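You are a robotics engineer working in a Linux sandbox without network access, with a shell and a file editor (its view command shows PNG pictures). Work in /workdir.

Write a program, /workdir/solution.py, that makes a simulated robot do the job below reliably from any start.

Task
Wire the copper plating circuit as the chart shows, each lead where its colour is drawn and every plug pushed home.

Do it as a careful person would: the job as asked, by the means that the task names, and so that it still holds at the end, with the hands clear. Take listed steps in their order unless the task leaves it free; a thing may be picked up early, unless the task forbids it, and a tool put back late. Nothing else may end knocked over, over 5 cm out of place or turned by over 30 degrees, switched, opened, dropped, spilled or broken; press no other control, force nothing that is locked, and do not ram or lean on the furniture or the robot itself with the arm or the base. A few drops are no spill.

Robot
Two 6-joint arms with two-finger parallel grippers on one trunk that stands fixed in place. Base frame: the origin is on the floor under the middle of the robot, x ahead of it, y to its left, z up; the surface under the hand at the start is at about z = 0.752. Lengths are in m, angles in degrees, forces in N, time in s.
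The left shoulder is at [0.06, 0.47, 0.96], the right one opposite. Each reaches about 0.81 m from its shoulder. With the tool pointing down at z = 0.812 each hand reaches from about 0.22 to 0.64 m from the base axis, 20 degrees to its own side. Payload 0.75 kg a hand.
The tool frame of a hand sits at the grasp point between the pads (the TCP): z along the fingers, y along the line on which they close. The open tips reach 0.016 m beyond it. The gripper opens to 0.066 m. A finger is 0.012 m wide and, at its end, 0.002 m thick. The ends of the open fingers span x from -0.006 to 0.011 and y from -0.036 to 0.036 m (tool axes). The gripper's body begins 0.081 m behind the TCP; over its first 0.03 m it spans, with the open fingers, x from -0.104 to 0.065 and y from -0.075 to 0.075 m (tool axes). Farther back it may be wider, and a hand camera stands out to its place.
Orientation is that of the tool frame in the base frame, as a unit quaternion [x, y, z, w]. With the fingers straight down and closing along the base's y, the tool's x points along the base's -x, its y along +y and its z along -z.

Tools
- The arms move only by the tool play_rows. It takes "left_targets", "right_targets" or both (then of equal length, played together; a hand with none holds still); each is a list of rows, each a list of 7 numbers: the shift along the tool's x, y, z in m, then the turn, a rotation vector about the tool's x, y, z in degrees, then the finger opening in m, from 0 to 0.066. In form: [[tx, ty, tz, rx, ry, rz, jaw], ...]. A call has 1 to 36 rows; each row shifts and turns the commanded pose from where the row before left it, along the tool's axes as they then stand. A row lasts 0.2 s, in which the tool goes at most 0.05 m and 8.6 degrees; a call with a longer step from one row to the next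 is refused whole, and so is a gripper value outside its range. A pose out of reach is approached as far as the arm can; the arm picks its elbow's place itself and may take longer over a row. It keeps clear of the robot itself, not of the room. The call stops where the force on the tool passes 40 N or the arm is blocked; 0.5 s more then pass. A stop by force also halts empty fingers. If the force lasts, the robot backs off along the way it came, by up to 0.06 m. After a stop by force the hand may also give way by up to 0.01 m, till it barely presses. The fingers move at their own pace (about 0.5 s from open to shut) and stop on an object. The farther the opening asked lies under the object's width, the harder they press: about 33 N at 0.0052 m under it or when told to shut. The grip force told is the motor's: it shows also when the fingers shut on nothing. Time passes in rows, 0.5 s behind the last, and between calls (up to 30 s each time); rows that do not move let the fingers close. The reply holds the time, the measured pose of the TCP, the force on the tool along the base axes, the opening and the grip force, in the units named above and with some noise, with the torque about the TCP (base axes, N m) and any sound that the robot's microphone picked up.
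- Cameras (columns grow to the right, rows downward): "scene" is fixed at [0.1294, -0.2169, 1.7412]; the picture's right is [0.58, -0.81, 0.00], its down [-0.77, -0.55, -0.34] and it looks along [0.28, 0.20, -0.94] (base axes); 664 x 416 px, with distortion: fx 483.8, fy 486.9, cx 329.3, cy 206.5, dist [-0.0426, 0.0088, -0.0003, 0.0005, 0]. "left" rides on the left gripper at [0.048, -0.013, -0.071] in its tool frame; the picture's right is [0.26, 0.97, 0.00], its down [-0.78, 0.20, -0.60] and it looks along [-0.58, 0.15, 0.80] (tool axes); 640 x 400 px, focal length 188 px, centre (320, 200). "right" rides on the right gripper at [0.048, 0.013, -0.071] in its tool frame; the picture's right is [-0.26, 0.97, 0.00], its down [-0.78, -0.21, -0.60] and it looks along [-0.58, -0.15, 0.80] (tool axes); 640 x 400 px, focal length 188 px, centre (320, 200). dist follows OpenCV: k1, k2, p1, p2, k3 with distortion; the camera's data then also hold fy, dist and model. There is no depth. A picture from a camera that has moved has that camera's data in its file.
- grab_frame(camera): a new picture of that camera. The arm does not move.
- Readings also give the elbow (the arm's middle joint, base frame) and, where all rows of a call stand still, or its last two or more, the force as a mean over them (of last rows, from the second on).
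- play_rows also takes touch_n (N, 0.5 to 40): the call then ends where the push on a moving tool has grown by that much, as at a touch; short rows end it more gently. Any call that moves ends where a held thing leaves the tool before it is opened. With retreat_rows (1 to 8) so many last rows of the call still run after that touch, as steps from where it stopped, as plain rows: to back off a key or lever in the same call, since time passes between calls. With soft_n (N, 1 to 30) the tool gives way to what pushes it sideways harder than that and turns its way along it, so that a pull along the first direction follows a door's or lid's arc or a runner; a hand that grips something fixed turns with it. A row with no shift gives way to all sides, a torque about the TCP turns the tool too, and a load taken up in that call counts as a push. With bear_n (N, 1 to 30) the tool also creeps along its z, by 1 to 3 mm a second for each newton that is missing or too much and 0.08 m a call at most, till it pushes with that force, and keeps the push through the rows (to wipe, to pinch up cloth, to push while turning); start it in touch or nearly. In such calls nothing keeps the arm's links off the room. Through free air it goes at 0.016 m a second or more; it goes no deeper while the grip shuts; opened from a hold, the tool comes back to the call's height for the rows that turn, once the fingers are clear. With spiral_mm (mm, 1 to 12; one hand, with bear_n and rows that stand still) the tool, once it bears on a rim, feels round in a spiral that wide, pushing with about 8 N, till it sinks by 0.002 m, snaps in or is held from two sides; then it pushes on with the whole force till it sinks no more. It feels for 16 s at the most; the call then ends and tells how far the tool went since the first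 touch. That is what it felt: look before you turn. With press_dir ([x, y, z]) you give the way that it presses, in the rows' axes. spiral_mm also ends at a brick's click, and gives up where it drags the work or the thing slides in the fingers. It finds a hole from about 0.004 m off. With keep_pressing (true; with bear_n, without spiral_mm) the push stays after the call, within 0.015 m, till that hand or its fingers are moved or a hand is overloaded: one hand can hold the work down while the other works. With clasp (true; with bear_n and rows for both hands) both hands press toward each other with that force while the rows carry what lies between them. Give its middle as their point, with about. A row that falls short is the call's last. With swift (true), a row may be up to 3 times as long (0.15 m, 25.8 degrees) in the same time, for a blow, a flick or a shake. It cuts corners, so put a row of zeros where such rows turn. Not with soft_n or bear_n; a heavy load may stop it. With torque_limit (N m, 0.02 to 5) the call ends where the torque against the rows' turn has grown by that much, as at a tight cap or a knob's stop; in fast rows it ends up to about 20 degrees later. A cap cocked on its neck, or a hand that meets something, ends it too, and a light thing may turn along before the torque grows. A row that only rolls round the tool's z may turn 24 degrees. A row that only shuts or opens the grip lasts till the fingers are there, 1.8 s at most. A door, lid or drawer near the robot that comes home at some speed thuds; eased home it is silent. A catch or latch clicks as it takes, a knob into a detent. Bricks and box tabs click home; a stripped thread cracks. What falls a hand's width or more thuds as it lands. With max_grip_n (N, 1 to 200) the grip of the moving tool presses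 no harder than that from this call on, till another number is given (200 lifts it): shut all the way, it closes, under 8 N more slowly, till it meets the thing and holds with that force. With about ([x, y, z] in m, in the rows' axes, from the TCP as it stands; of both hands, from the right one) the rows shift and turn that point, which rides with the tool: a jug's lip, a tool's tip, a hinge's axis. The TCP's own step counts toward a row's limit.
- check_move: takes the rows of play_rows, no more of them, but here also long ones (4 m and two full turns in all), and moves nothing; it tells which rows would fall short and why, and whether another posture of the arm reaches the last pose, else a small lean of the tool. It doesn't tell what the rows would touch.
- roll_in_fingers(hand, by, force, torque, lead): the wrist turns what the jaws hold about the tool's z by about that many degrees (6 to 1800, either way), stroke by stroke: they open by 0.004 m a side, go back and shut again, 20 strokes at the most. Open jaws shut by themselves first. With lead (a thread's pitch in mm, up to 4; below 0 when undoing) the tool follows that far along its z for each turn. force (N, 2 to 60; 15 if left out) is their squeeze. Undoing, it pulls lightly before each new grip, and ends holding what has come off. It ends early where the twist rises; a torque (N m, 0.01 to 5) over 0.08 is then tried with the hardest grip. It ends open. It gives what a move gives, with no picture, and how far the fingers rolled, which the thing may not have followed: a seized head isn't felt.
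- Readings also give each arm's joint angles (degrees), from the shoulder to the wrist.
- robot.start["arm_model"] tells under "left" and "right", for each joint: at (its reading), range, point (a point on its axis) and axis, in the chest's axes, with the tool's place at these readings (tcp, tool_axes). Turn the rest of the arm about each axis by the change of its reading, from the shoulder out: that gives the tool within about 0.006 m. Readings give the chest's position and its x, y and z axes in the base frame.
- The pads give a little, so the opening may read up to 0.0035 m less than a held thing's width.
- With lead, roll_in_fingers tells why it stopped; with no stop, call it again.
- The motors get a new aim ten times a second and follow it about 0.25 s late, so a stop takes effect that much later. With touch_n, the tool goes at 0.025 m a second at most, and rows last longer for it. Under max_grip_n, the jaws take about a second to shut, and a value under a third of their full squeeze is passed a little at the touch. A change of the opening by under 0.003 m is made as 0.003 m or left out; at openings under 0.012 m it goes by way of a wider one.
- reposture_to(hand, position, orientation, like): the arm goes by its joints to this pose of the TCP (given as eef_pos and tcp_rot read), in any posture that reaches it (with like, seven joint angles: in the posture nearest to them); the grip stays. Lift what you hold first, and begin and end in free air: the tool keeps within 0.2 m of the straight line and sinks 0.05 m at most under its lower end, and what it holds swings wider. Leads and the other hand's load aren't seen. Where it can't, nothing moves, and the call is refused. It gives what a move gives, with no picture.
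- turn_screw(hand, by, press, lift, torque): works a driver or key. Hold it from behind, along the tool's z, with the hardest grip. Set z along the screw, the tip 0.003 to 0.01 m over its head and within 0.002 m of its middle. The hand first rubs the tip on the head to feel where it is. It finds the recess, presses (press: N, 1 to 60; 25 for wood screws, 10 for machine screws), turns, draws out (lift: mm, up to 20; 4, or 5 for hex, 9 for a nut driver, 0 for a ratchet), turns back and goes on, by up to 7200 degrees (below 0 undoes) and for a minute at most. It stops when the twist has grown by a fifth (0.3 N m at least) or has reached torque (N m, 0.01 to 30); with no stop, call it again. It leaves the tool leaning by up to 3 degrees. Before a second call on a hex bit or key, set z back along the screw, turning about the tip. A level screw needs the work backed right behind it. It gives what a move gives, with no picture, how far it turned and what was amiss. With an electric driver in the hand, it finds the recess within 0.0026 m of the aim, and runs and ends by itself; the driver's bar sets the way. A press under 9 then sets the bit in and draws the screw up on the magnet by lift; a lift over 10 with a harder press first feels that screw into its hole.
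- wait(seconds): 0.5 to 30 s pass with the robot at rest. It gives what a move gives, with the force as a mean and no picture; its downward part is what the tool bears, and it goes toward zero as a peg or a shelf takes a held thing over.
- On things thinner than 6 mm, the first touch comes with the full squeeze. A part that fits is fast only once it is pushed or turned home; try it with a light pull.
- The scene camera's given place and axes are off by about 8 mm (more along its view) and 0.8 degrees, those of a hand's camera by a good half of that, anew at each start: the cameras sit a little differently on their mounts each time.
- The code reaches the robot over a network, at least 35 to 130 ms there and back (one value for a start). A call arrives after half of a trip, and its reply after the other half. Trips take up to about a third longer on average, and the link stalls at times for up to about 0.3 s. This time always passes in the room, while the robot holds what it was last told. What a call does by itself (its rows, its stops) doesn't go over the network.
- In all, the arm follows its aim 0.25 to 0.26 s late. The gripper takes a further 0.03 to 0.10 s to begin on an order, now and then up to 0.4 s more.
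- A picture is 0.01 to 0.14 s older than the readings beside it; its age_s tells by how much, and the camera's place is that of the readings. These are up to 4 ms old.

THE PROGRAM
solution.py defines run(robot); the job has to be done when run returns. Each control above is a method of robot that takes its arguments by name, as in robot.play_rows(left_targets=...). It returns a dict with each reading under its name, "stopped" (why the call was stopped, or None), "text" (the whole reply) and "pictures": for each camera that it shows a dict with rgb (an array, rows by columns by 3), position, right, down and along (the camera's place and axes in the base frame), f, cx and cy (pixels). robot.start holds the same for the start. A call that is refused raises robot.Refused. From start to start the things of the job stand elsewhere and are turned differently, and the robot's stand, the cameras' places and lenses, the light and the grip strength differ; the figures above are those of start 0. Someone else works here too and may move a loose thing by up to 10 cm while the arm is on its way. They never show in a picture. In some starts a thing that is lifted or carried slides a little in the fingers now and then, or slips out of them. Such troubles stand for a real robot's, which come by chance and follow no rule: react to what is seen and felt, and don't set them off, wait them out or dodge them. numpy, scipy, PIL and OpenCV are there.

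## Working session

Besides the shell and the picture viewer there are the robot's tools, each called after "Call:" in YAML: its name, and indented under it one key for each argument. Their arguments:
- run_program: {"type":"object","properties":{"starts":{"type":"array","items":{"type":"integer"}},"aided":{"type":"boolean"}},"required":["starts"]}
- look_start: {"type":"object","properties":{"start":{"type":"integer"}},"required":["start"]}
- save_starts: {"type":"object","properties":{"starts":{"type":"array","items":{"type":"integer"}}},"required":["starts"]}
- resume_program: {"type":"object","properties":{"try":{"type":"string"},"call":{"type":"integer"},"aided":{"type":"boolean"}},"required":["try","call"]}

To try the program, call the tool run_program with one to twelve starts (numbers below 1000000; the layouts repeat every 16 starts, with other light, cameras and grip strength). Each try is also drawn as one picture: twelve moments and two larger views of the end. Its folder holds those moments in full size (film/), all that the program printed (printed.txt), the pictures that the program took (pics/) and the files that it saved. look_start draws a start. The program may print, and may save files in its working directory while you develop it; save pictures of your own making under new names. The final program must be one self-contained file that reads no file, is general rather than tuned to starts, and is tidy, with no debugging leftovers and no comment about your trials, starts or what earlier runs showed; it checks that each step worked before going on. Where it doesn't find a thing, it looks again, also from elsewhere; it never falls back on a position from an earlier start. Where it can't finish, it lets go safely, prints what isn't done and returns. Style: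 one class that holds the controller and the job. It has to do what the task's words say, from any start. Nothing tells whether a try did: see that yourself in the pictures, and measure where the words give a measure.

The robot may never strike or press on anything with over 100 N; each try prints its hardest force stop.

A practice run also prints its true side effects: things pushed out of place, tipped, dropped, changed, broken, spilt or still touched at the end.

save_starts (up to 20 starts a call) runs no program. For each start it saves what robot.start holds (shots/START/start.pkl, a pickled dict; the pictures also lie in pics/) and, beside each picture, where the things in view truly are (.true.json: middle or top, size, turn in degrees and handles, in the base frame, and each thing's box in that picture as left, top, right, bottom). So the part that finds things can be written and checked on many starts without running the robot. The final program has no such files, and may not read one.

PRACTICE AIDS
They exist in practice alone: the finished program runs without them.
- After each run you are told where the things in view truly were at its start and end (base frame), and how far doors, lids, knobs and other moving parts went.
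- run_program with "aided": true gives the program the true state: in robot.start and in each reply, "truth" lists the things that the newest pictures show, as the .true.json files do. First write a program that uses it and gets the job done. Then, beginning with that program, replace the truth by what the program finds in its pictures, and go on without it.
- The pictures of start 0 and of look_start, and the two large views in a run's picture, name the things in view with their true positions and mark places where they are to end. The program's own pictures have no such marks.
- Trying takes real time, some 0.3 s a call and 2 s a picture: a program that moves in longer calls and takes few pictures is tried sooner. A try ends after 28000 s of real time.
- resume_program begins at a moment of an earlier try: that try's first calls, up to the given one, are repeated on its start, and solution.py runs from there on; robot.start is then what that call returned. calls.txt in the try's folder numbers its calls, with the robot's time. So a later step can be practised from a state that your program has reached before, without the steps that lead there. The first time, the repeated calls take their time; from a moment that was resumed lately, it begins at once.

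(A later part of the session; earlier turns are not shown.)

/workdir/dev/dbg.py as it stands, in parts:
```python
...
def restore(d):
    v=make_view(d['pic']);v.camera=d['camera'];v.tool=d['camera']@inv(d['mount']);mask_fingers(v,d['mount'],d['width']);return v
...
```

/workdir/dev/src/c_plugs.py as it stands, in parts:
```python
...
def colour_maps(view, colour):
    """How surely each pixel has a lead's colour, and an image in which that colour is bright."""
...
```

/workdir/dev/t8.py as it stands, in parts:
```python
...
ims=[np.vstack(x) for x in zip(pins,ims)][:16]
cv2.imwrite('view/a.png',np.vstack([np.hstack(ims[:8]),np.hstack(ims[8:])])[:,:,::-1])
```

```bash
cd /workdir; cut -c1-200 runs/010_start12/printed.txt | head -190; grep -n "peck\|snap\|standing" runs/010_start5/printed.txt | cut -c1-150
```

```text
#1 left 12 t 6.0 at [-101.1  360.8  285.5] lag [ 0.1  0.6 -0.  -0.3 -0.2  0.4] F [4.3, -3.9, 1.3] w 0.066 0.0   
#2 right 13 t 9.2 at [ -19.4 -258.5  169.5] lag [ 0.1 -0.4 -0.7  0.3  0.4 -0.1] F [1.5, 1.3, 3.1] w 0.066 0.1   
#3 look 0 right True q 0.52 n 212 s 1.5 [ 2.5 -3.8  0.1] [ 0.1  0.2 -0.2]
       truth  ; tool pitch 20.3 
#4 right 10 t 12.2 at [-101.4 -359.7  281.9] lag [-0.1  1.  -0.3  0.7  0.1 -0.2] F [5.1, -1.2, 1.5] w 0.066 0.2   
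#5 left 11 t 14.9 at [-20.6 260.1 171.1] lag [-0.1 -1.   0.7 -0.1 -0.4  0.3] F [-8.0, 6.0, -1.7] w 0.066 0.1   
#6 look 1 left True q 0.47 n 182 s 2.6 [ 2.9 -4.   3.9] [-0.  0.  0.]
       truth  ; tool pitch 20.1 
  * seen red [-35.1 205.2   6.5] yaw 21.8 pitch -0.0 q 0.78 sh 0.69 like 0.94
  * seen red [-49.6 248.4   6.2] yaw 20.5 pitch 0.0 q 0.74 sh 1.00 like 1.30
  * seen blue [-155.9  319.7    6.3] yaw 4.3 pitch -0.2 q 0.72 sh 1.00 like 1.27
  * seen blue [-149.5  275.5    6.2] yaw 5.5 pitch -0.3 q 0.71 sh 1.00 like 1.27
CHECKPOINT red 6
#7 left 3 t 16.5 at [-20.  259.8 170. ] lag [ 0.  -0.9  0.5 -0.5 -0.2  0.3] F [-8.3, 6.0, -1.8] w 0.066 0.1   
#8 look 2 left True q 0.52 n 185 s 0.6 [ 0.6 -0.7  1.5] [ 0. -0.  0.]
       truth  ; tool pitch 20.3 
  * seen red [-49.8 248.4   6.2] yaw 20.1 pitch 0.0 q 0.76 sh 1.00 like 1.30
  * seen red [-35.3 205.1   6.5] yaw 22.0 pitch -0.0 q 0.77 sh 0.76 like 1.09
#9 left 6 t 18.6 at [-13.4 213.4  85.4] lag [ 0.1 -0.6  0.3  0.   0.3  0.2] F [-7.9, 6.7, 2.1] w 0.0341 0.1   
#10 look 3 left True q 0.53 n 121 s 0.6 [ 0.2 -1.1 -0.7] [ 0.2 -0.  -0.1]
       truth red [-24.5 210.    7. ] yaw 22 tilt 90 ; tool pitch 25.3 
  * hover 65 red [-35.9 206.1   6.2] yaw 21.4 pitch -0.0 q 0.80 sh 1.00 like 1.30
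#11 left 3 t 19.9 at [-14.2 213.9  41.6] lag [ 0.  -0.8 -0.3 -0.3  0.1 -0.1] F [0.7, -1.3, 0.6] w 0.0341 0.1   
#12 look 4 left False None
       truth red [-38.5 252.    7. ] yaw 21 tilt 90 | red [-24.5 210.    7. ] yaw 22 tilt 90 ; tool pitch 25.1 
  * hover 65 red [-35.3 207.7   6.6] yaw 21.4 pitch -0.1 q 0.77 sh 1.00 like 1.30
#13 left 3 t 21.4 at [-15.4 216.3  21.9] lag [-0.2 -0.5 -0.5 -0.4  0.6 -0.1] F [-2.8, 2.1, 2.0] w 0.0341 0.1   
#14 left 2 t 22.4 at [-13.9 216.9  21.2] lag [-0.2  2.  -0.3 -0.3  0.3  0.2] F [4.2, -4.2, -3.2] w 0.0341 0.1   
#15 left 2 t 23.4 at [-12.7 216.2  17.3] lag [-0.1 -0.6  0.2 -0.3  0.4  0.3] F [-7.4, 5.4, 2.1] w 0.0341 0.1   
#16 left 4 t 25.0 at [-12.2 215.9  17.3] lag [-0.1 -0.7  0.3 -0.3  0.2  0.2] F [-7.9, 5.6, 1.6] w 0.0123 23.6   
  * expected red [17.3  0.  19.9] ang 64.8 lean 0.0 q 0.00
#17 left 4 t 26.4 at [-11.8 215.8  77. ] lag [ 0.2  2.2 -0.5 -0.5  0.4 -0.1] F [-1.5, 0.3, -2.6] w 0.0123 24.0   
#18 look 5 left True q 0.36 n 151 s 0.6 [-0.7 -0.8 -0.5] [ 0.  -0.1  0.1]
       truth red [-38.5 252.    7. ] yaw 21 tilt 90 | red [-23.5 209.   66. ] yaw 23 tilt 91 ; tool pitch 25.1 held centre [-23.9 210.   66.6]
  * held red [17.4 -0.3 19.5] ang 65.4 lean -0.6 q 0.70
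#19 left 8 t 29.2 at [-78.3 219.8  71.3] lag [ 0.2  1.6 -0.3 -0.1 -0.1  0.5] F [6.3, -6.1, -1.7] w 0.0123 24.0   
#20 left 6 t 31.0 at [-80.5 220.8  19.5] lag [-0.1 -0.8  0.2  0.1  0.3 -0.2] F [-4.6, 4.8, 1.4] w 0.0123 24.2   
#21 left 4 t 32.6 at [-79.8 220.3  19.6] lag [-0.1 -0.7  0.1  0.   0.3 -0.1] F [-4.8, 3.3, 2.3] w 0.0343 0.2   
#22 left 2 t 33.7 at [-78.4 219.7  60.2] lag [-0.1  1.5 -0.3 -0.5 -0.4  0.4] F [5.2, -4.9, -1.9] w 0.0343 0.2   
#23 left 5 t 35.2 at [-79.1 222.2  56.2] lag [-0.2 -0.9  0.5  0.1 -0.2  0.2] F [-6.4, 5.9, 1.1] w 0.0343 0.0   
#24 look 6 left True q 0.43 n 77 s 0.5 [ 0.5 -0.7  0.1] [0.2 0.1 0.2]
       truth red [-38.5 253.    7. ] yaw 24 tilt 90 | red [-89.5 216.    7. ] yaw 15 tilt 90 ; tool pitch 37.4 
  * hover 53 red [-102.   213.7    6.1] yaw 14.5 pitch -0.5 q 0.76 sh 1.00 like 1.30
#25 left 4 t 36.8 at [-77.5 219.   22.6] lag [ 0.1 -0.8  0.4 -0.5 -0.2 -0.2] F [-7.3, 6.6, 1.7] w 0.0343 0.1   
#26 left 2 t 37.8 at [-77.8 219.2  14.9] lag [-0.  -0.7  0.1 -0.3  0.4 -0.2] F [-4.0, 2.9, 2.4] w 0.0343 0.2   
#27 left 4 t 39.4 at [-77.6 219.   14.7] lag [-0.  -0.7  0.  -0.3  0.4 -0. ] F [-3.0, 3.1, 2.4] w 0.0123 23.6   
  * expected red [14.7  0.  21.8] ang 53.1 lean -0.0 q 0.00
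#28 left 4 t 40.8 at [-77.9 219.7  74.5] lag [-0.1  1.6 -0.1 -0.4 -0.4  0.2] F [5.7, -5.8, -3.2] w 0.0123 23.9   
#29 look 7 left True q 0.43 n 137 s 0.2 [ 0.1 -0.3  0.3] [-0.   0.1  0.1]
       truth red [-38.5 253.    7. ] yaw 24 tilt 90 | red [-90.5 216.   67. ] yaw 16 tilt 91 ; tool pitch 36.5 held centre [-91.2 216.5  65.6]
  * held red [14.9 -0.3 20.3] ang 54.0 lean -1.3 q 0.68
#30 left 22 t 46.1 at [ 40.3  56.8 169. ] lag [ 0.1 -0.8  0.4 -0.4  0.6  0.1] F [-4.2, 8.0, 0.9] w 0.0123 24.0   
#31 look 8 left True q 0.61 n 278 s 2.6 [-3.9  0.5  0.1] [-0.3 -1.  -0.2]
       truth red [ 44.5  47.  158. ] yaw -35 tilt 2 ; tool pitch 54.1 held centre [ 44.5  47.7 158.5]
  * held red [15.  -0.3 19.8] ang 55.1 lean -0.6 q 0.55
#32 left 3 t 47.7 at [ 40.5  54.5 151.2] lag [-0.2 -0.7 -0.6 -0.7  0.3  0.5] F [0.4, -1.6, 2.4] w 0.0123 23.9   
#33 look 9 left True q 0.58 n 311 s 0.6 [-1.  -0.4  0.7] [ 0.   0.1 -0. ]
       truth red [ 47.5  48.  138. ] yaw -35 tilt 1 ; tool pitch 55.1 held centre [ 47.   48.8 138.8]
  * held red [15.3 -0.3 18.8] ang 54.3 lean -0.7 q 0.56
#34 left 3 t 49.4 at [ 42.6  55.5 137.2] lag [-0.2 -0.8  0.5  0.2  0.2 -0.4] F [-5.0, 8.0, 2.2] w 0.0123 23.9   
#35 look 10 left True q 0.55 n 323 s 0.4 [-0.3  0.1  0.8] [0.1 0.1 0. ]
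       truth red [ 49.5  50.  124. ] yaw -34 tilt 2 ; tool pitch 54.4 held centre [ 48.4  51.3 125.3]
  * held red [15.2 -0.5 18.9] ang 54.5 lean -0.9 q 0.58
#36 left 2 t 50.8 at [ 43.2  55.9 128.3] lag [-0.1 -0.6 -0.8 -1.   0.8  0.9] F [0.4, -0.9, 1.9] w 0.0123 24.4   
#37 left 2 t 51.8 at [ 41.4  55.7 124.6] lag [-0.   1.3 -0.3 -0.1 -0.1  0.1] F [3.6, -4.7, -1.2] w 0.0123 23.5   
  * peck [0. 0. 0.] [-0.9  0.1  0.2] lag [-0.   1.3 -0.3 -0.1 -0.1  0.1] F [3.6, -4.7, -1.2] 0.0123
  * press [46.6 52.3  3.4] [-0.   0.1 -0.3] lag [-0.   1.  -0.1  0.2 -0.4 -0.1] F [2.8, -5.4, -3.0] 0.0123
  * press [47.1 52.8  3.6] [-0.   0.1  0.1] lag [-0.   0.7 -0.   0.2 -0.2 -0.2] F [0.7, -1.5, -1.7] 0.0123
  * press [46.6 53.6  3.1] [0.3 0.3 0.1] lag [-0.   0.4  0.  -0.3 -0.1  0.3] F [-1.3, 0.2, 0.7] 0.0123
  * press [46.4 53.5  3. ] [0.3 0.3 0.1] lag [-0.   0.   0.2 -0.6  0.   0.6] F [-1.3, 3.1, 0.3] 0.0123
  * press [46.9 53.4  3.7] [0.2 0.2 0.2] lag [-0.  -0.3  0.2 -0.5  0.1  0.6] F [-3.2, 5.6, 2.1] 0.0123
  * press [47.4 52.9  4.7] [-0.1 -0.1  0.3] lag [-0.  -0.7  0.4  0.4  0.1 -0.5] F [-2.5, 2.0, 2.3] 0.0123
  * press [45.9 52.9  2. ] [ 0.3  0.2 -0.2] lag [-0.  -0.9  0.6 -0.2 -0.2  0.2] F [-3.7, 6.5, 2.1] 0.0123
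  * press [45.9 52.4  1.5] [ 0.2  0.1 -0.2] lag [-0.1 -1.2  0.7 -0.7 -0.1  0.9] F [-7.3, 10.1, 5.2] 0.0123
  * press [46.8 51.5  1.5] [-0.   0.   0.2] lag [-0.2 -1.2  0.3 -0.4  0.2  0.4] F [-7.4, 10.8, 5.9] 0.0123
  * press [46.9 51.5 -0.1] [-0.1 -0.   0.3] lag [-0.2 -1.2  0.3  0.4  0.2 -0.5] F [-6.7, 7.8, 5.0] 0.0123
  * pecked [-0.5 -0.2 -3.6]
  * press [47.2 51.4  4.8] [ 0.1 -0.2  0. ] lag [-0.3 -1.4  0.1  0.8  0.2 -0.8] F [-5.8, 8.0, 7.5] 0.0123
  * press [47.1 51.4  4.5] [ 0.2 -0.2 -0.1] lag [-0.3 -1.5 -0.1  0.9  0.3 -0.6] F [-4.3, 4.5, 6.9] 0.0123
  * press [47.3 51.3  4. ] [ 0.1  0.1 -0.3] lag [-0.2 -1.6 -0.3 -0.1 -0.   0.6] F [-5.2, 5.9, 8.0] 0.0123
  * press [47.4 51.1  3.9] [-0.1  0.1  0. ] lag [-0.2 -1.7 -0.5 -0.1  0.   0.4] F [-3.9, 3.0, 9.7] 0.0123
  * press [47.8 51.   3.5] [-0.3 -0.2 -0.2] lag [-0.1 -1.9 -0.3  0.9 -0.5 -0.5] F [-2.5, 1.1, 11.0] 0.0123
  * press [47.8 51.2  3.4] [-0.4 -0.1  0. ] lag [-0.1 -2.1 -0.4  1.2 -0.6 -1. ] F [-1.0, -2.3, 10.8] 0.0123
  * press [47.6 51.7  3.1] [ 0.1 -0.   0. ] lag [-0.1 -2.2 -0.7  0.7 -0.3 -0.2] F [0.6, -1.1, 10.3] 0.0123
  * press [47.6 51.4  2.9] [-0.  -0.1  0.2] lag [-0.1 -2.3 -0.9  1.1 -0.2 -0.7] F [1.3, -4.4, 11.8] 0.0123
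  * press [46.7 51.9  0. ] [0.2 0.1 0.1] lag [-0.2 -2.3 -1.   1.1 -0.2 -0.7] F [2.4, -4.1, 12.0] 0.0123
  * press [46.8 51.9 -0.2] [0.1 0.  0.2] lag [-0.2 -2.5 -1.   0.8  0.1 -0.4] F [-0.8, -1.8, 13.2] 0.0123
#58 left 3 t 69.2 at [ 41.1  55.4 115.4] lag [-0.   0.6 -0.1 -0.5  0.1  0.8] F [1.4, 0.2, 0.5] w 0.0123 24.3   
#59 left 4 t 70.8 at [ 41.5  55.4 116. ] lag [-0.   0.5  0.1  0.5 -0.1 -0.2] F [0.6, 0.5, -0.1] w 0.0283 0.0   
#60 left 4 t 72.2 at [ 17.9  72.4 146. ] lag [ 0.3  1.6  0.1 -0.  -0.7  0.2] F [4.3, -6.3, -3.3] w 0.0283 0.1   
#61 look 11 left True q 0.57 n 327 s 0.4 [0.3 0.2 0.8] [0.  0.1 0.1]
       truth red [ 47.5  52.  103. ] yaw -34 tilt 2 ; tool pitch 54.6 
  * standing False red [47.4 51.9 92.3] yaw -99.8 pitch -89.3 q 0.73 sh 1.00 like 0.00 gap 8.3
CHECKPOINT red 61
#62 left 16 t 76.3 at [-102.5  362.4  285.5] lag [ 0.   0.5  0.1 -0.2 -0.6 -0.1] F [3.5, -3.9, 2.0] w 0.0283 0.1   
#63 right 27 t 82.3 at [  7.5  51.  177.9] lag [-0.3 -0.3  0.5 -0.1  0.3 -0.3] F [-3.0, -4.9, 2.1] w 0.0341 0.0   
#64 look 12 right True q 0.65 n 283 s 1.0 [ 0.6 -0.1  5.4] [-1.2 -0.5 -0.9]
       truth red [ 47.5  52.  103. ] yaw -34 tilt 2 ; tool pitch 56.2 
  * standing red [46.  51.4 93.4] yaw -46.6 pitch -89.2 q 0.68 sh 1.00 like 0.00 gap 9.4
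#65 right 4 t 84.0 at [ 16.2  50.9 137.8] lag [ 0.  -0.3 -0.5 -0.2  0.5 -0. ] F [0.5, 2.0, 2.3] w 0.0341 0.1   
#66 look 13 right True q 0.57 n 340 s 0.2 [-0.5  0.1 -0.4] [-0.1  0.1 -0. ]
       truth red [ 47.5  52.  103. ] yaw -34 tilt 2 ; tool pitch 55.3 
  * standing red [46.4 51.5 92.2] yaw -60.3 pitch -89.3 q 0.76 sh 1.00 like 0.00 gap 8.2
#67 right 5 t 86.0 at [ 38.1  51.  114.2] lag [ 0.2 -0.2  0.1  0.7  0.7 -1.1] F [-3.7, -5.1, 2.7] w 0.0341 0.2   
#68 right 4 t 87.5 at [ 38.5  52.  114. ] lag [ 0.1 -0.2  0.   0.5  0.4 -0.8] F [-4.8, -2.5, 1.8] w 0.0125 24.1   
  * expected red [13.1  0.  19.5] ang 55.0 lean 0.0 q 0.00
#69 right 7 t 89.5 at [ 39.   50.4 152. ] lag [-0.   2.   0.5 -0.3 -0.  -0.1] F [-0.3, -0.1, -3.5] w 0.0125 24.1   
#70 right 10 t 92.2 at [ 40.3 -53.8 141.6] lag [ 0.1 -0.5 -0.6  0.2  0.4 -0.3] F [0.0, 0.8, 0.9] w 0.0125 23.9   
#71 look 14 right True q 0.61 n 231 s 0.9 [-1.3  0.8  0.2] [ 0.1 -0.2  0.1]
       truth red [ 48.5 -54.  130. ] yaw -37 tilt 2 ; tool pitch 55.0 held centre [ 48.6 -55.6 131.5]
  * held red [14.   0.2 19.1] ang 55.4 lean 0.4 q 0.53
#72 right 3 t 93.7 at [ 39.8 -55.9 121.9] lag [-0.3 -0.6 -0.7  0.8 -0.2 -1. ] F [1.3, 0.4, 2.0] w 0.0125 24.0   
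#73 look 15 right True q 0.53 n 277 s 0.8 [-1.   0.6  0.8] [ 0.1 -0.1  0.1]
       truth red [ 48.5 -56.  110. ] yaw -37 tilt 2 ; tool pitch 54.9 held centre [ 48.  -57.2 111.2]
  * held red [14.   0.3 19. ] ang 55.8 lean 0.4 q 0.55
#74 right 3 t 95.2 at [ 39.3 -54.4 107.9] lag [-0.3 -0.5 -0.6  0.4 -0.2 -0.7] F [1.1, 1.2, 1.6] w 0.0125 23.9   
#75 look 16 right True q 0.52 n 276 s 0.4 [-0.6  0.3  0.3] [-0.1 -0.2  0.1]
       truth red [ 48.5 -54.   97. ] yaw -37 tilt 1 ; tool pitch 55.8 held centre [ 47.2 -55.3  97.3]
  * held red [14.   0.2 19.1] ang 55.7 lean 0.1 q 0.58
#76 right 1 t 96.5 at [ 39.  -53.9 100.1] lag [-0.1 -0.5 -0.5  0.3 -0.1 -0.5] F [0.3, 1.1, 1.4] w 0.0125 23.7   
  * peck [0. 0. 0.] [-0.5 -0.   2.7] lag [-0.1 -0.5 -0.5  0.3 -0.1 -0.5] F [0.3, 1.1, 1.4] 0.0125
  * press [ 46.6 -54.2   4.3] [-0.3  0.   0.2] lag [-0.1 -0.6 -0.5 -0.1  0.1 -0.3] F [0.6, 1.6, 1.5] 0.0125
  * press [ 46.9 -53.6   3.5] [-0.1 -0.1  0.3] lag [-0.1 -0.8 -0.4 -0.4  0.2 -0.1] F [-0.8, 1.0, 4.2] 0.0125
  * press [ 45.9 -53.    1.8] [-0.   0.2  0.3] lag [ 0.  -1.  -0.4 -0.5 -0.  -0.1] F [1.8, 1.5, 4.8] 0.0125
  * press [ 45.9 -52.6  -0.4] [0.1 0.2 0.4] lag [ 0.1 -1.1 -0.4 -0.8 -0.1  0.1] F [2.2, 2.2, 6.0] 0.0125
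  * pecked [-1.5  1.2 -3.9]
  * press [ 45.8 -52.7  29.4] [-0.2 -0.2 -0.1] lag [ 0.2 -1.2 -0.6 -0.8  0.3  0.1] F [1.0, 2.0, 7.3] 0.0123
  * press [ 45.9 -52.9  28.3] [-0.2 -0.1  0.2] lag [ 0.1 -1.3 -0.6 -1.1  0.3  0.2] F [3.2, 3.9, 8.9] 0.0123
  * press [ 44.7 -53.   24.4] [-0.1  0.3 -0.1] lag [ 0.2 -1.2 -0.7 -1.   0.2  0.2] F [3.1, 5.1, 4.1] 0.0123
  * press [ 44.5 -52.9  23.2] [-0.1  0.3 -0.1] lag [ 0.2 -1.7 -0.6 -0.1 -0.  -0.6] F [2.7, 3.2, 9.0] 0.0123
  * press [ 44.7 -52.8  22.1] [-0.1  0.2 -0.2] lag [ 0.3 -1.9 -0.7  0.2  0.1 -0.8] F [-3.4, 1.4, 13.2] 0.0123
  * press [ 45.5 -52.6  20.9] [-0. -0. -0.] lag [ 0.3 -2.  -0.7 -0.2  0.3 -0.5] F [-4.3, 0.0, 15.1] 0.0123
#87 right 1 t 105.2 at [ 37.6 -52.5  80.4] lag [ 0.4 -1.6 -0.8 -0.9  0.5 -0.1] F [-0.2, 1.8, 12.2] w 0.0123 24.0   ['heard: snap']
  * press [ 45.4 -52.4  17. ] [-0.3 -0.1  0.3] lag [ 0.4 -1.6 -0.8 -0.9  0.5 -0.1] F [-0.2, 1.8, 12.2] 0.0123
#88 right 2 t 106.2 at [ 37.7 -52.5  80.5] lag [-0.   0.5  0.  -0.1 -0.  -0.1] F [-4.1, -0.9, 0.4] w 0.0123 23.6   
#89 right 4 t 107.8 at [ 38.1 -53.   80.4] lag [-0.1  0.5  0.  -0.1 -0.   0. ] F [-0.9, 0.3, -1.0] w 0.0283 0.1   
#90 right 4 t 109.2 at [ 10.8 -53.  112.8] lag [-0.3  1.5 -0.6  0.1 -0.2 -0.5] F [2.9, 4.1, -4.4] w 0.0283 0.0   
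#91 look 17 right True q 0.43 n 323 s 0.5 [-0.9  0.7  0. ] [-0.  -0.1 -0. ]
       truth red [ 46.5 -52.   70. ] yaw -39 tilt 1 ; tool pitch 55.7 
  * standing True red [ 47.4 -54.   58.6] yaw -77.3 pitch -89.8 q 0.68 sh 1.00 like 0.00 gap 0.6
CHECKPOINT red 91
#92 right 34 t 117.0 at [-101.9 -358.6  282.7] lag [ 0.   0.6  0.9  0.3 -0.6 -0. ] F [1.5, 0.5, -3.2] w 0.0283 0.1   
#93 left 11 t 119.8 at [-20.5 260.4 171.4] lag [-0.  -0.8  0.5 -0.1 -0.2  0.1] F [-8.8, 7.1, -1.7] w 0.066 0.0   
#94 look 18 left True q 0.51 n 194 s 0.1 [0.2 0.  0.3] [-0.  -0.1 -0.1]
       truth  ; tool pitch 20.3 
  * seen red [-60.1 262.5   6.5] yaw -16.1 pitch -0.0 q 0.69 sh 1.00 like 1.29
#95 left 5 t 121.6 at [-36.1 254.5  85.7] lag [ 0.2 -0.6  0.  -0.3  0.1 -0. ] F [-7.1, 6.0, -0.1] w 0.0341 0.1   
#96 look 19 left True q 0.43 n 97 s 0.1 [-0.2 -0.   0.4] [-0.  0. -0.]
       truth red [-48.5 259.    7. ] yaw -17 tilt 89 ; tool pitch 24.7 
  * hover 65 red [-60.4 262.1   6.4] yaw -16.3 pitch -0.0 q 0.73 sh 1.00 like 1.30
#97 left 3 t 123.0 at [-36.9 254.8  42.4] lag [ 0.2 -0.9 -0.4 -0.3  0.1  0. ] F [1.8, -0.4, 1.3] w 0.0341 0.1   
#98 look 20 left False None
       truth red [-48.5 259.    7. ] yaw -17 tilt 89 ; tool pitch 24.7 
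  * hover 65 red [-60.5 262.8   6.6] yaw -16.5 pitch -0.1 q 0.73 sh 1.00 like 1.30
#99 left 3 t 124.3 at [-37.7 255.1  24. ] lag [ 0.1 -1.  -0.3 -0.3 -0.1  0. ] F [2.3, -1.1, 1.2] w 0.0341 0.2   
#100 left 2 t 125.3 at [-38.1 255.5  15.2] lag [ 0.  -0.6 -0.  -0.4  0.4  0.3] F [-7.4, 6.4, 2.2] w 0.0341 0.1   
#101 left 4 t 126.9 at [-36.9 255.1  15.8] lag [ 0.  -0.5 -0.4 -0.2  0.5  0.1] F [-6.8, 6.7, 2.4] w 0.0123 24.1   
  * expected red [17.7  0.  17.8] ang 64.8 lean -0.0 q 0.00
#102 left 4 t 128.2 at [-37.8 256.1  77. ] lag [ 0.1  1.7  0.5 -0.  -0.2  0.6] F [-0.9, 0.8, -2.6] w 0.0123 24.0   
#103 look 21 left True q 0.45 n 106 s 0.0 [-0.   0.3  0. ] [-0. -0. -0.]
       truth red [-49.5 259.   68. ] yaw -18 tilt 90 ; tool pitch 24.9 held centre [-49.1 259.5  68.4]
  * held red [18.2  0.  17.6] ang 65.6 lean 0.8 q 0.53
#104 left 9 t 131.1 at [-38.7 261.1  67.8] lag [-0.2  1.7 -0.7  0.1  0.5  0.2] F [7.0, -5.3, -2.7] w 0.0123 24.1   
#105 left 6 t 132.9 at [-40.2 262.3  16.5] lag [-0.1 -0.9 -0.  -0.1  0.2  0.1] F [-2.9, 2.3, 2.3] w 0.0123 24.3   
#106 left 4 t 134.5 at [-40.4 261.7  15.7] lag [-0.1 -0.6 -0.2 -0.3  0.4  0.1] F [-2.4, 1.6, 2.0] w 0.0345 0.1   
#107 left 2 t 135.5 at [-39.8 263.   56.6] lag [ 0.1  1.5  0.5 -0.4 -0.2  0.3] F [-1.2, 0.7, -2.9] w 0.0345 0.1   
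#108 left 4 t 136.9 at [-37.8 261.5  56.4] lag [-0.1 -0.7  0.3 -0.2  0.1  0.3] F [-7.5, 3.9, 2.0] w 0.0345 0.1   
#109 look 22 left True q 0.33 n 100 s 0.5 [ 0.1 -0.7  0. ] [-0.  -0.   0.2]
       truth red [-52.5 253.    7. ] yaw -2 tilt 90 ; tool pitch 37.4 
  * hover 53 red [-62.5 250.6   6.6] yaw 26.8 pitch -0.0 q 0.11 sh 1.00 like 0.35
Traceback (most recent call last):
  File "solution.py", line 7, in run
    try: go(c, robot)
         ~~^^^^^^^^^^
  File "solution.py", line 17, in go
    c.next_step(colour)
    ~~~~~~~~~~~^^^^^^^^
  File "/workdir/dev/job.py", line 980, in next_step
    arm, name = self.fetch(colour, empty)
                ~~~~~~~~~~^^^^^^^^^^^^^^^
  File "/workdir/dev/job.py", line 858, in fetch
    found = self.pick_up(arm, plug, heights)
  File "/workdir/dev/job.py", line 815, in pick_up
    raise RuntimeError('the plug is not where it was')
RuntimeError: the plug is not where it was
51:  * peck [0. 0. 0.] [0.3 0.2 4.2] lag [ 0.  -0.7 -0.8 -1.7  0.2  1.8] F [-0.2, -1.9, 2.1] 0.0122
56:  * pecked [0.6 0.3 0.8]
60:  * peck [-1.  0.  0.] [-1.2  0.9  1.7] lag [ 0.3  0.2  0.1 -0.1 -0.1  0.2] F [-2.4, 2.6, -0.1] 0.0122
68:  * pecked [-1.6  0.6 -3.8]
80:#50 left 1 t 56.9 at [ 36.5 -49.2  84.2] lag [-0.1 -2.4 -1.2 -0.   0.4  0.7] F [-0.3, 0.9, 13.1] w 0.0122 31.0   ['heard: snap']
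87:  * standing True red [ 47.3 -53.9  58.5] yaw -129.5 pitch -89.9 q 0.66 sh 1.00 like 0.00 gap 0.5
```

View /workdir/runs/010_start12/film.png

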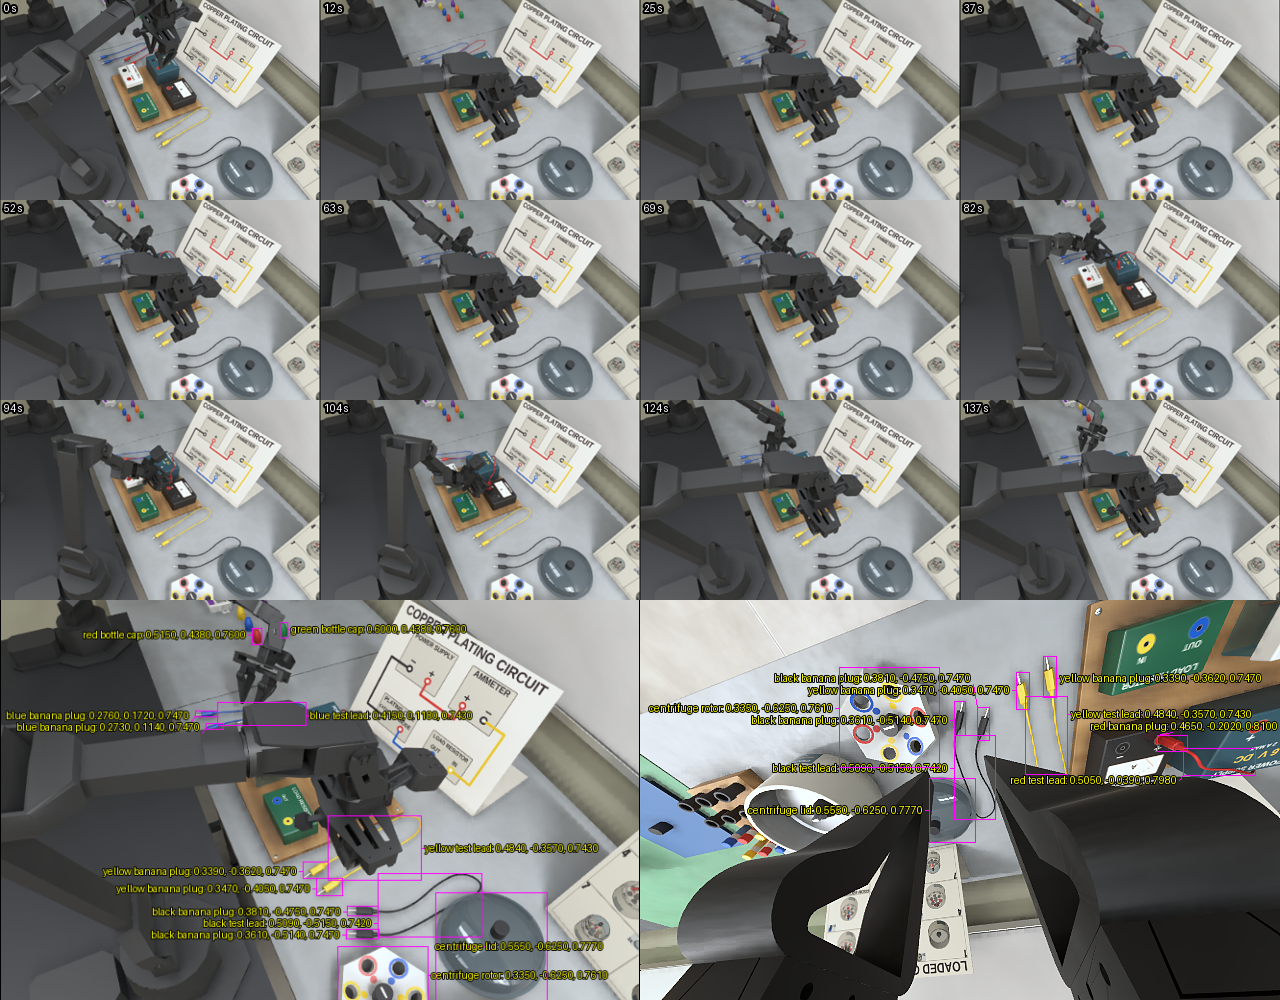

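```bash
cd /workdir; cat dev/t4.py; cat > dev/t17.py <<'E'
import sys,pickle; sys.path.insert(0,'/workdir/dev')
from dbg import *
ims=[]
for r in ('010_start5','010_start12'):
    V=pickle.load(open(f'runs/{r}/views.pkl','rb'));v=restore(V[0])
    ims.append(np.hstack([V[0]['pic']['rgb']]+[np.repeat((colour_maps(v,c)[0]*255*(v.free>0))[...,None],3,2).astype(np.uint8) for c in('yellow','black')]))
cv2.imwrite('view/a.png',np.vstack(ims)[:,:,::-1])
E
python3 dev/t17.py
```

```text
import sys,pickle,time,json; sys.path.insert(0,'dev')
from job import *
def overlay(view,plugs,k=2):
    im=view.rgb.astype(np.uint8).copy(); im[view.free==0]=im[view.free==0]//2+np.uint8([60,0,60])
    im=cv2.resize(im,None,fx=k,fy=k,interpolation=cv2.INTER_CUBIC)
    for p in plugs:
        uv=project(view,view.camera,apply(p.frame,plug_outline(view,p.frame,PLUG_PARTS)[0]))
        for u in uv: cv2.circle(im,tuple(np.round((u+.5)*k-.5).astype(int)),1,(0,255,0),-1)
        cv2.putText(im,'%s %.2f %.2f'%(p.colour[:3],getattr(p,'likeness',0),p.quality),tuple(np.round(uv[-1]*k).astype(int)),0,.45,(255,0,255),1)
    return im
if __name__=='__main__':
  ims=[]
  for s in range(16):
    d=pickle.load(open(f'shots/{s}/start.pkl','rb'))
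    for h in SIDE:
        t=time.time();view=make_view(d['pictures'][h]);M,S,q=fit_mount(view,h,.066);mask_fingers(view,M,.066)
        tool=pose(Rotation.from_quat(d[h+'_tcp_rot']).as_matrix(),d[h+'_eef_pos'])
        fits=[]
        for y in (-.18,-.09,0,.09):
            cam=inv(pose(np.eye(3),[.44,y,.74]))@tool@M
            R=cam[:3,:3].T;C=np.diag([.01]*3+[.045]*3)**2;C[:3,:3]+=R@np.diag([.03,.035,0])**2@R.T
            f=fit_board(view,cam,np.linalg.cholesky(C))
            if f: f.camera=cam@twist(f.twist);fits.append(f)
        f=max(fits,key=lambda f:f.score);view.camera=f.camera;t1=time.time()
        plugs=[p for c in COLOURS for p in find_plugs(view,c)]
        print(s,h,'%.2f q %.2f n %d'%(q,f.quality,f.count),[round(g.quality,2) for g in fits],np.round((tool@M@inv(f.camera))[:3,3],3),'%.1f %.1f s'%(t1-t,time.time()-t1),[(p.colour,round(p.likeness,2),round(p.quality,2)) for p in plugs])
        ims.append(overlay(view,plugs)[:560])
  for k in range(4): cv2.imwrite(f'view/a{k}.png',np.vstack([np.hstack(ims[k*8+i*2:k*8+i*2+2]) for i in range(4)])[:,:,::-1])
```

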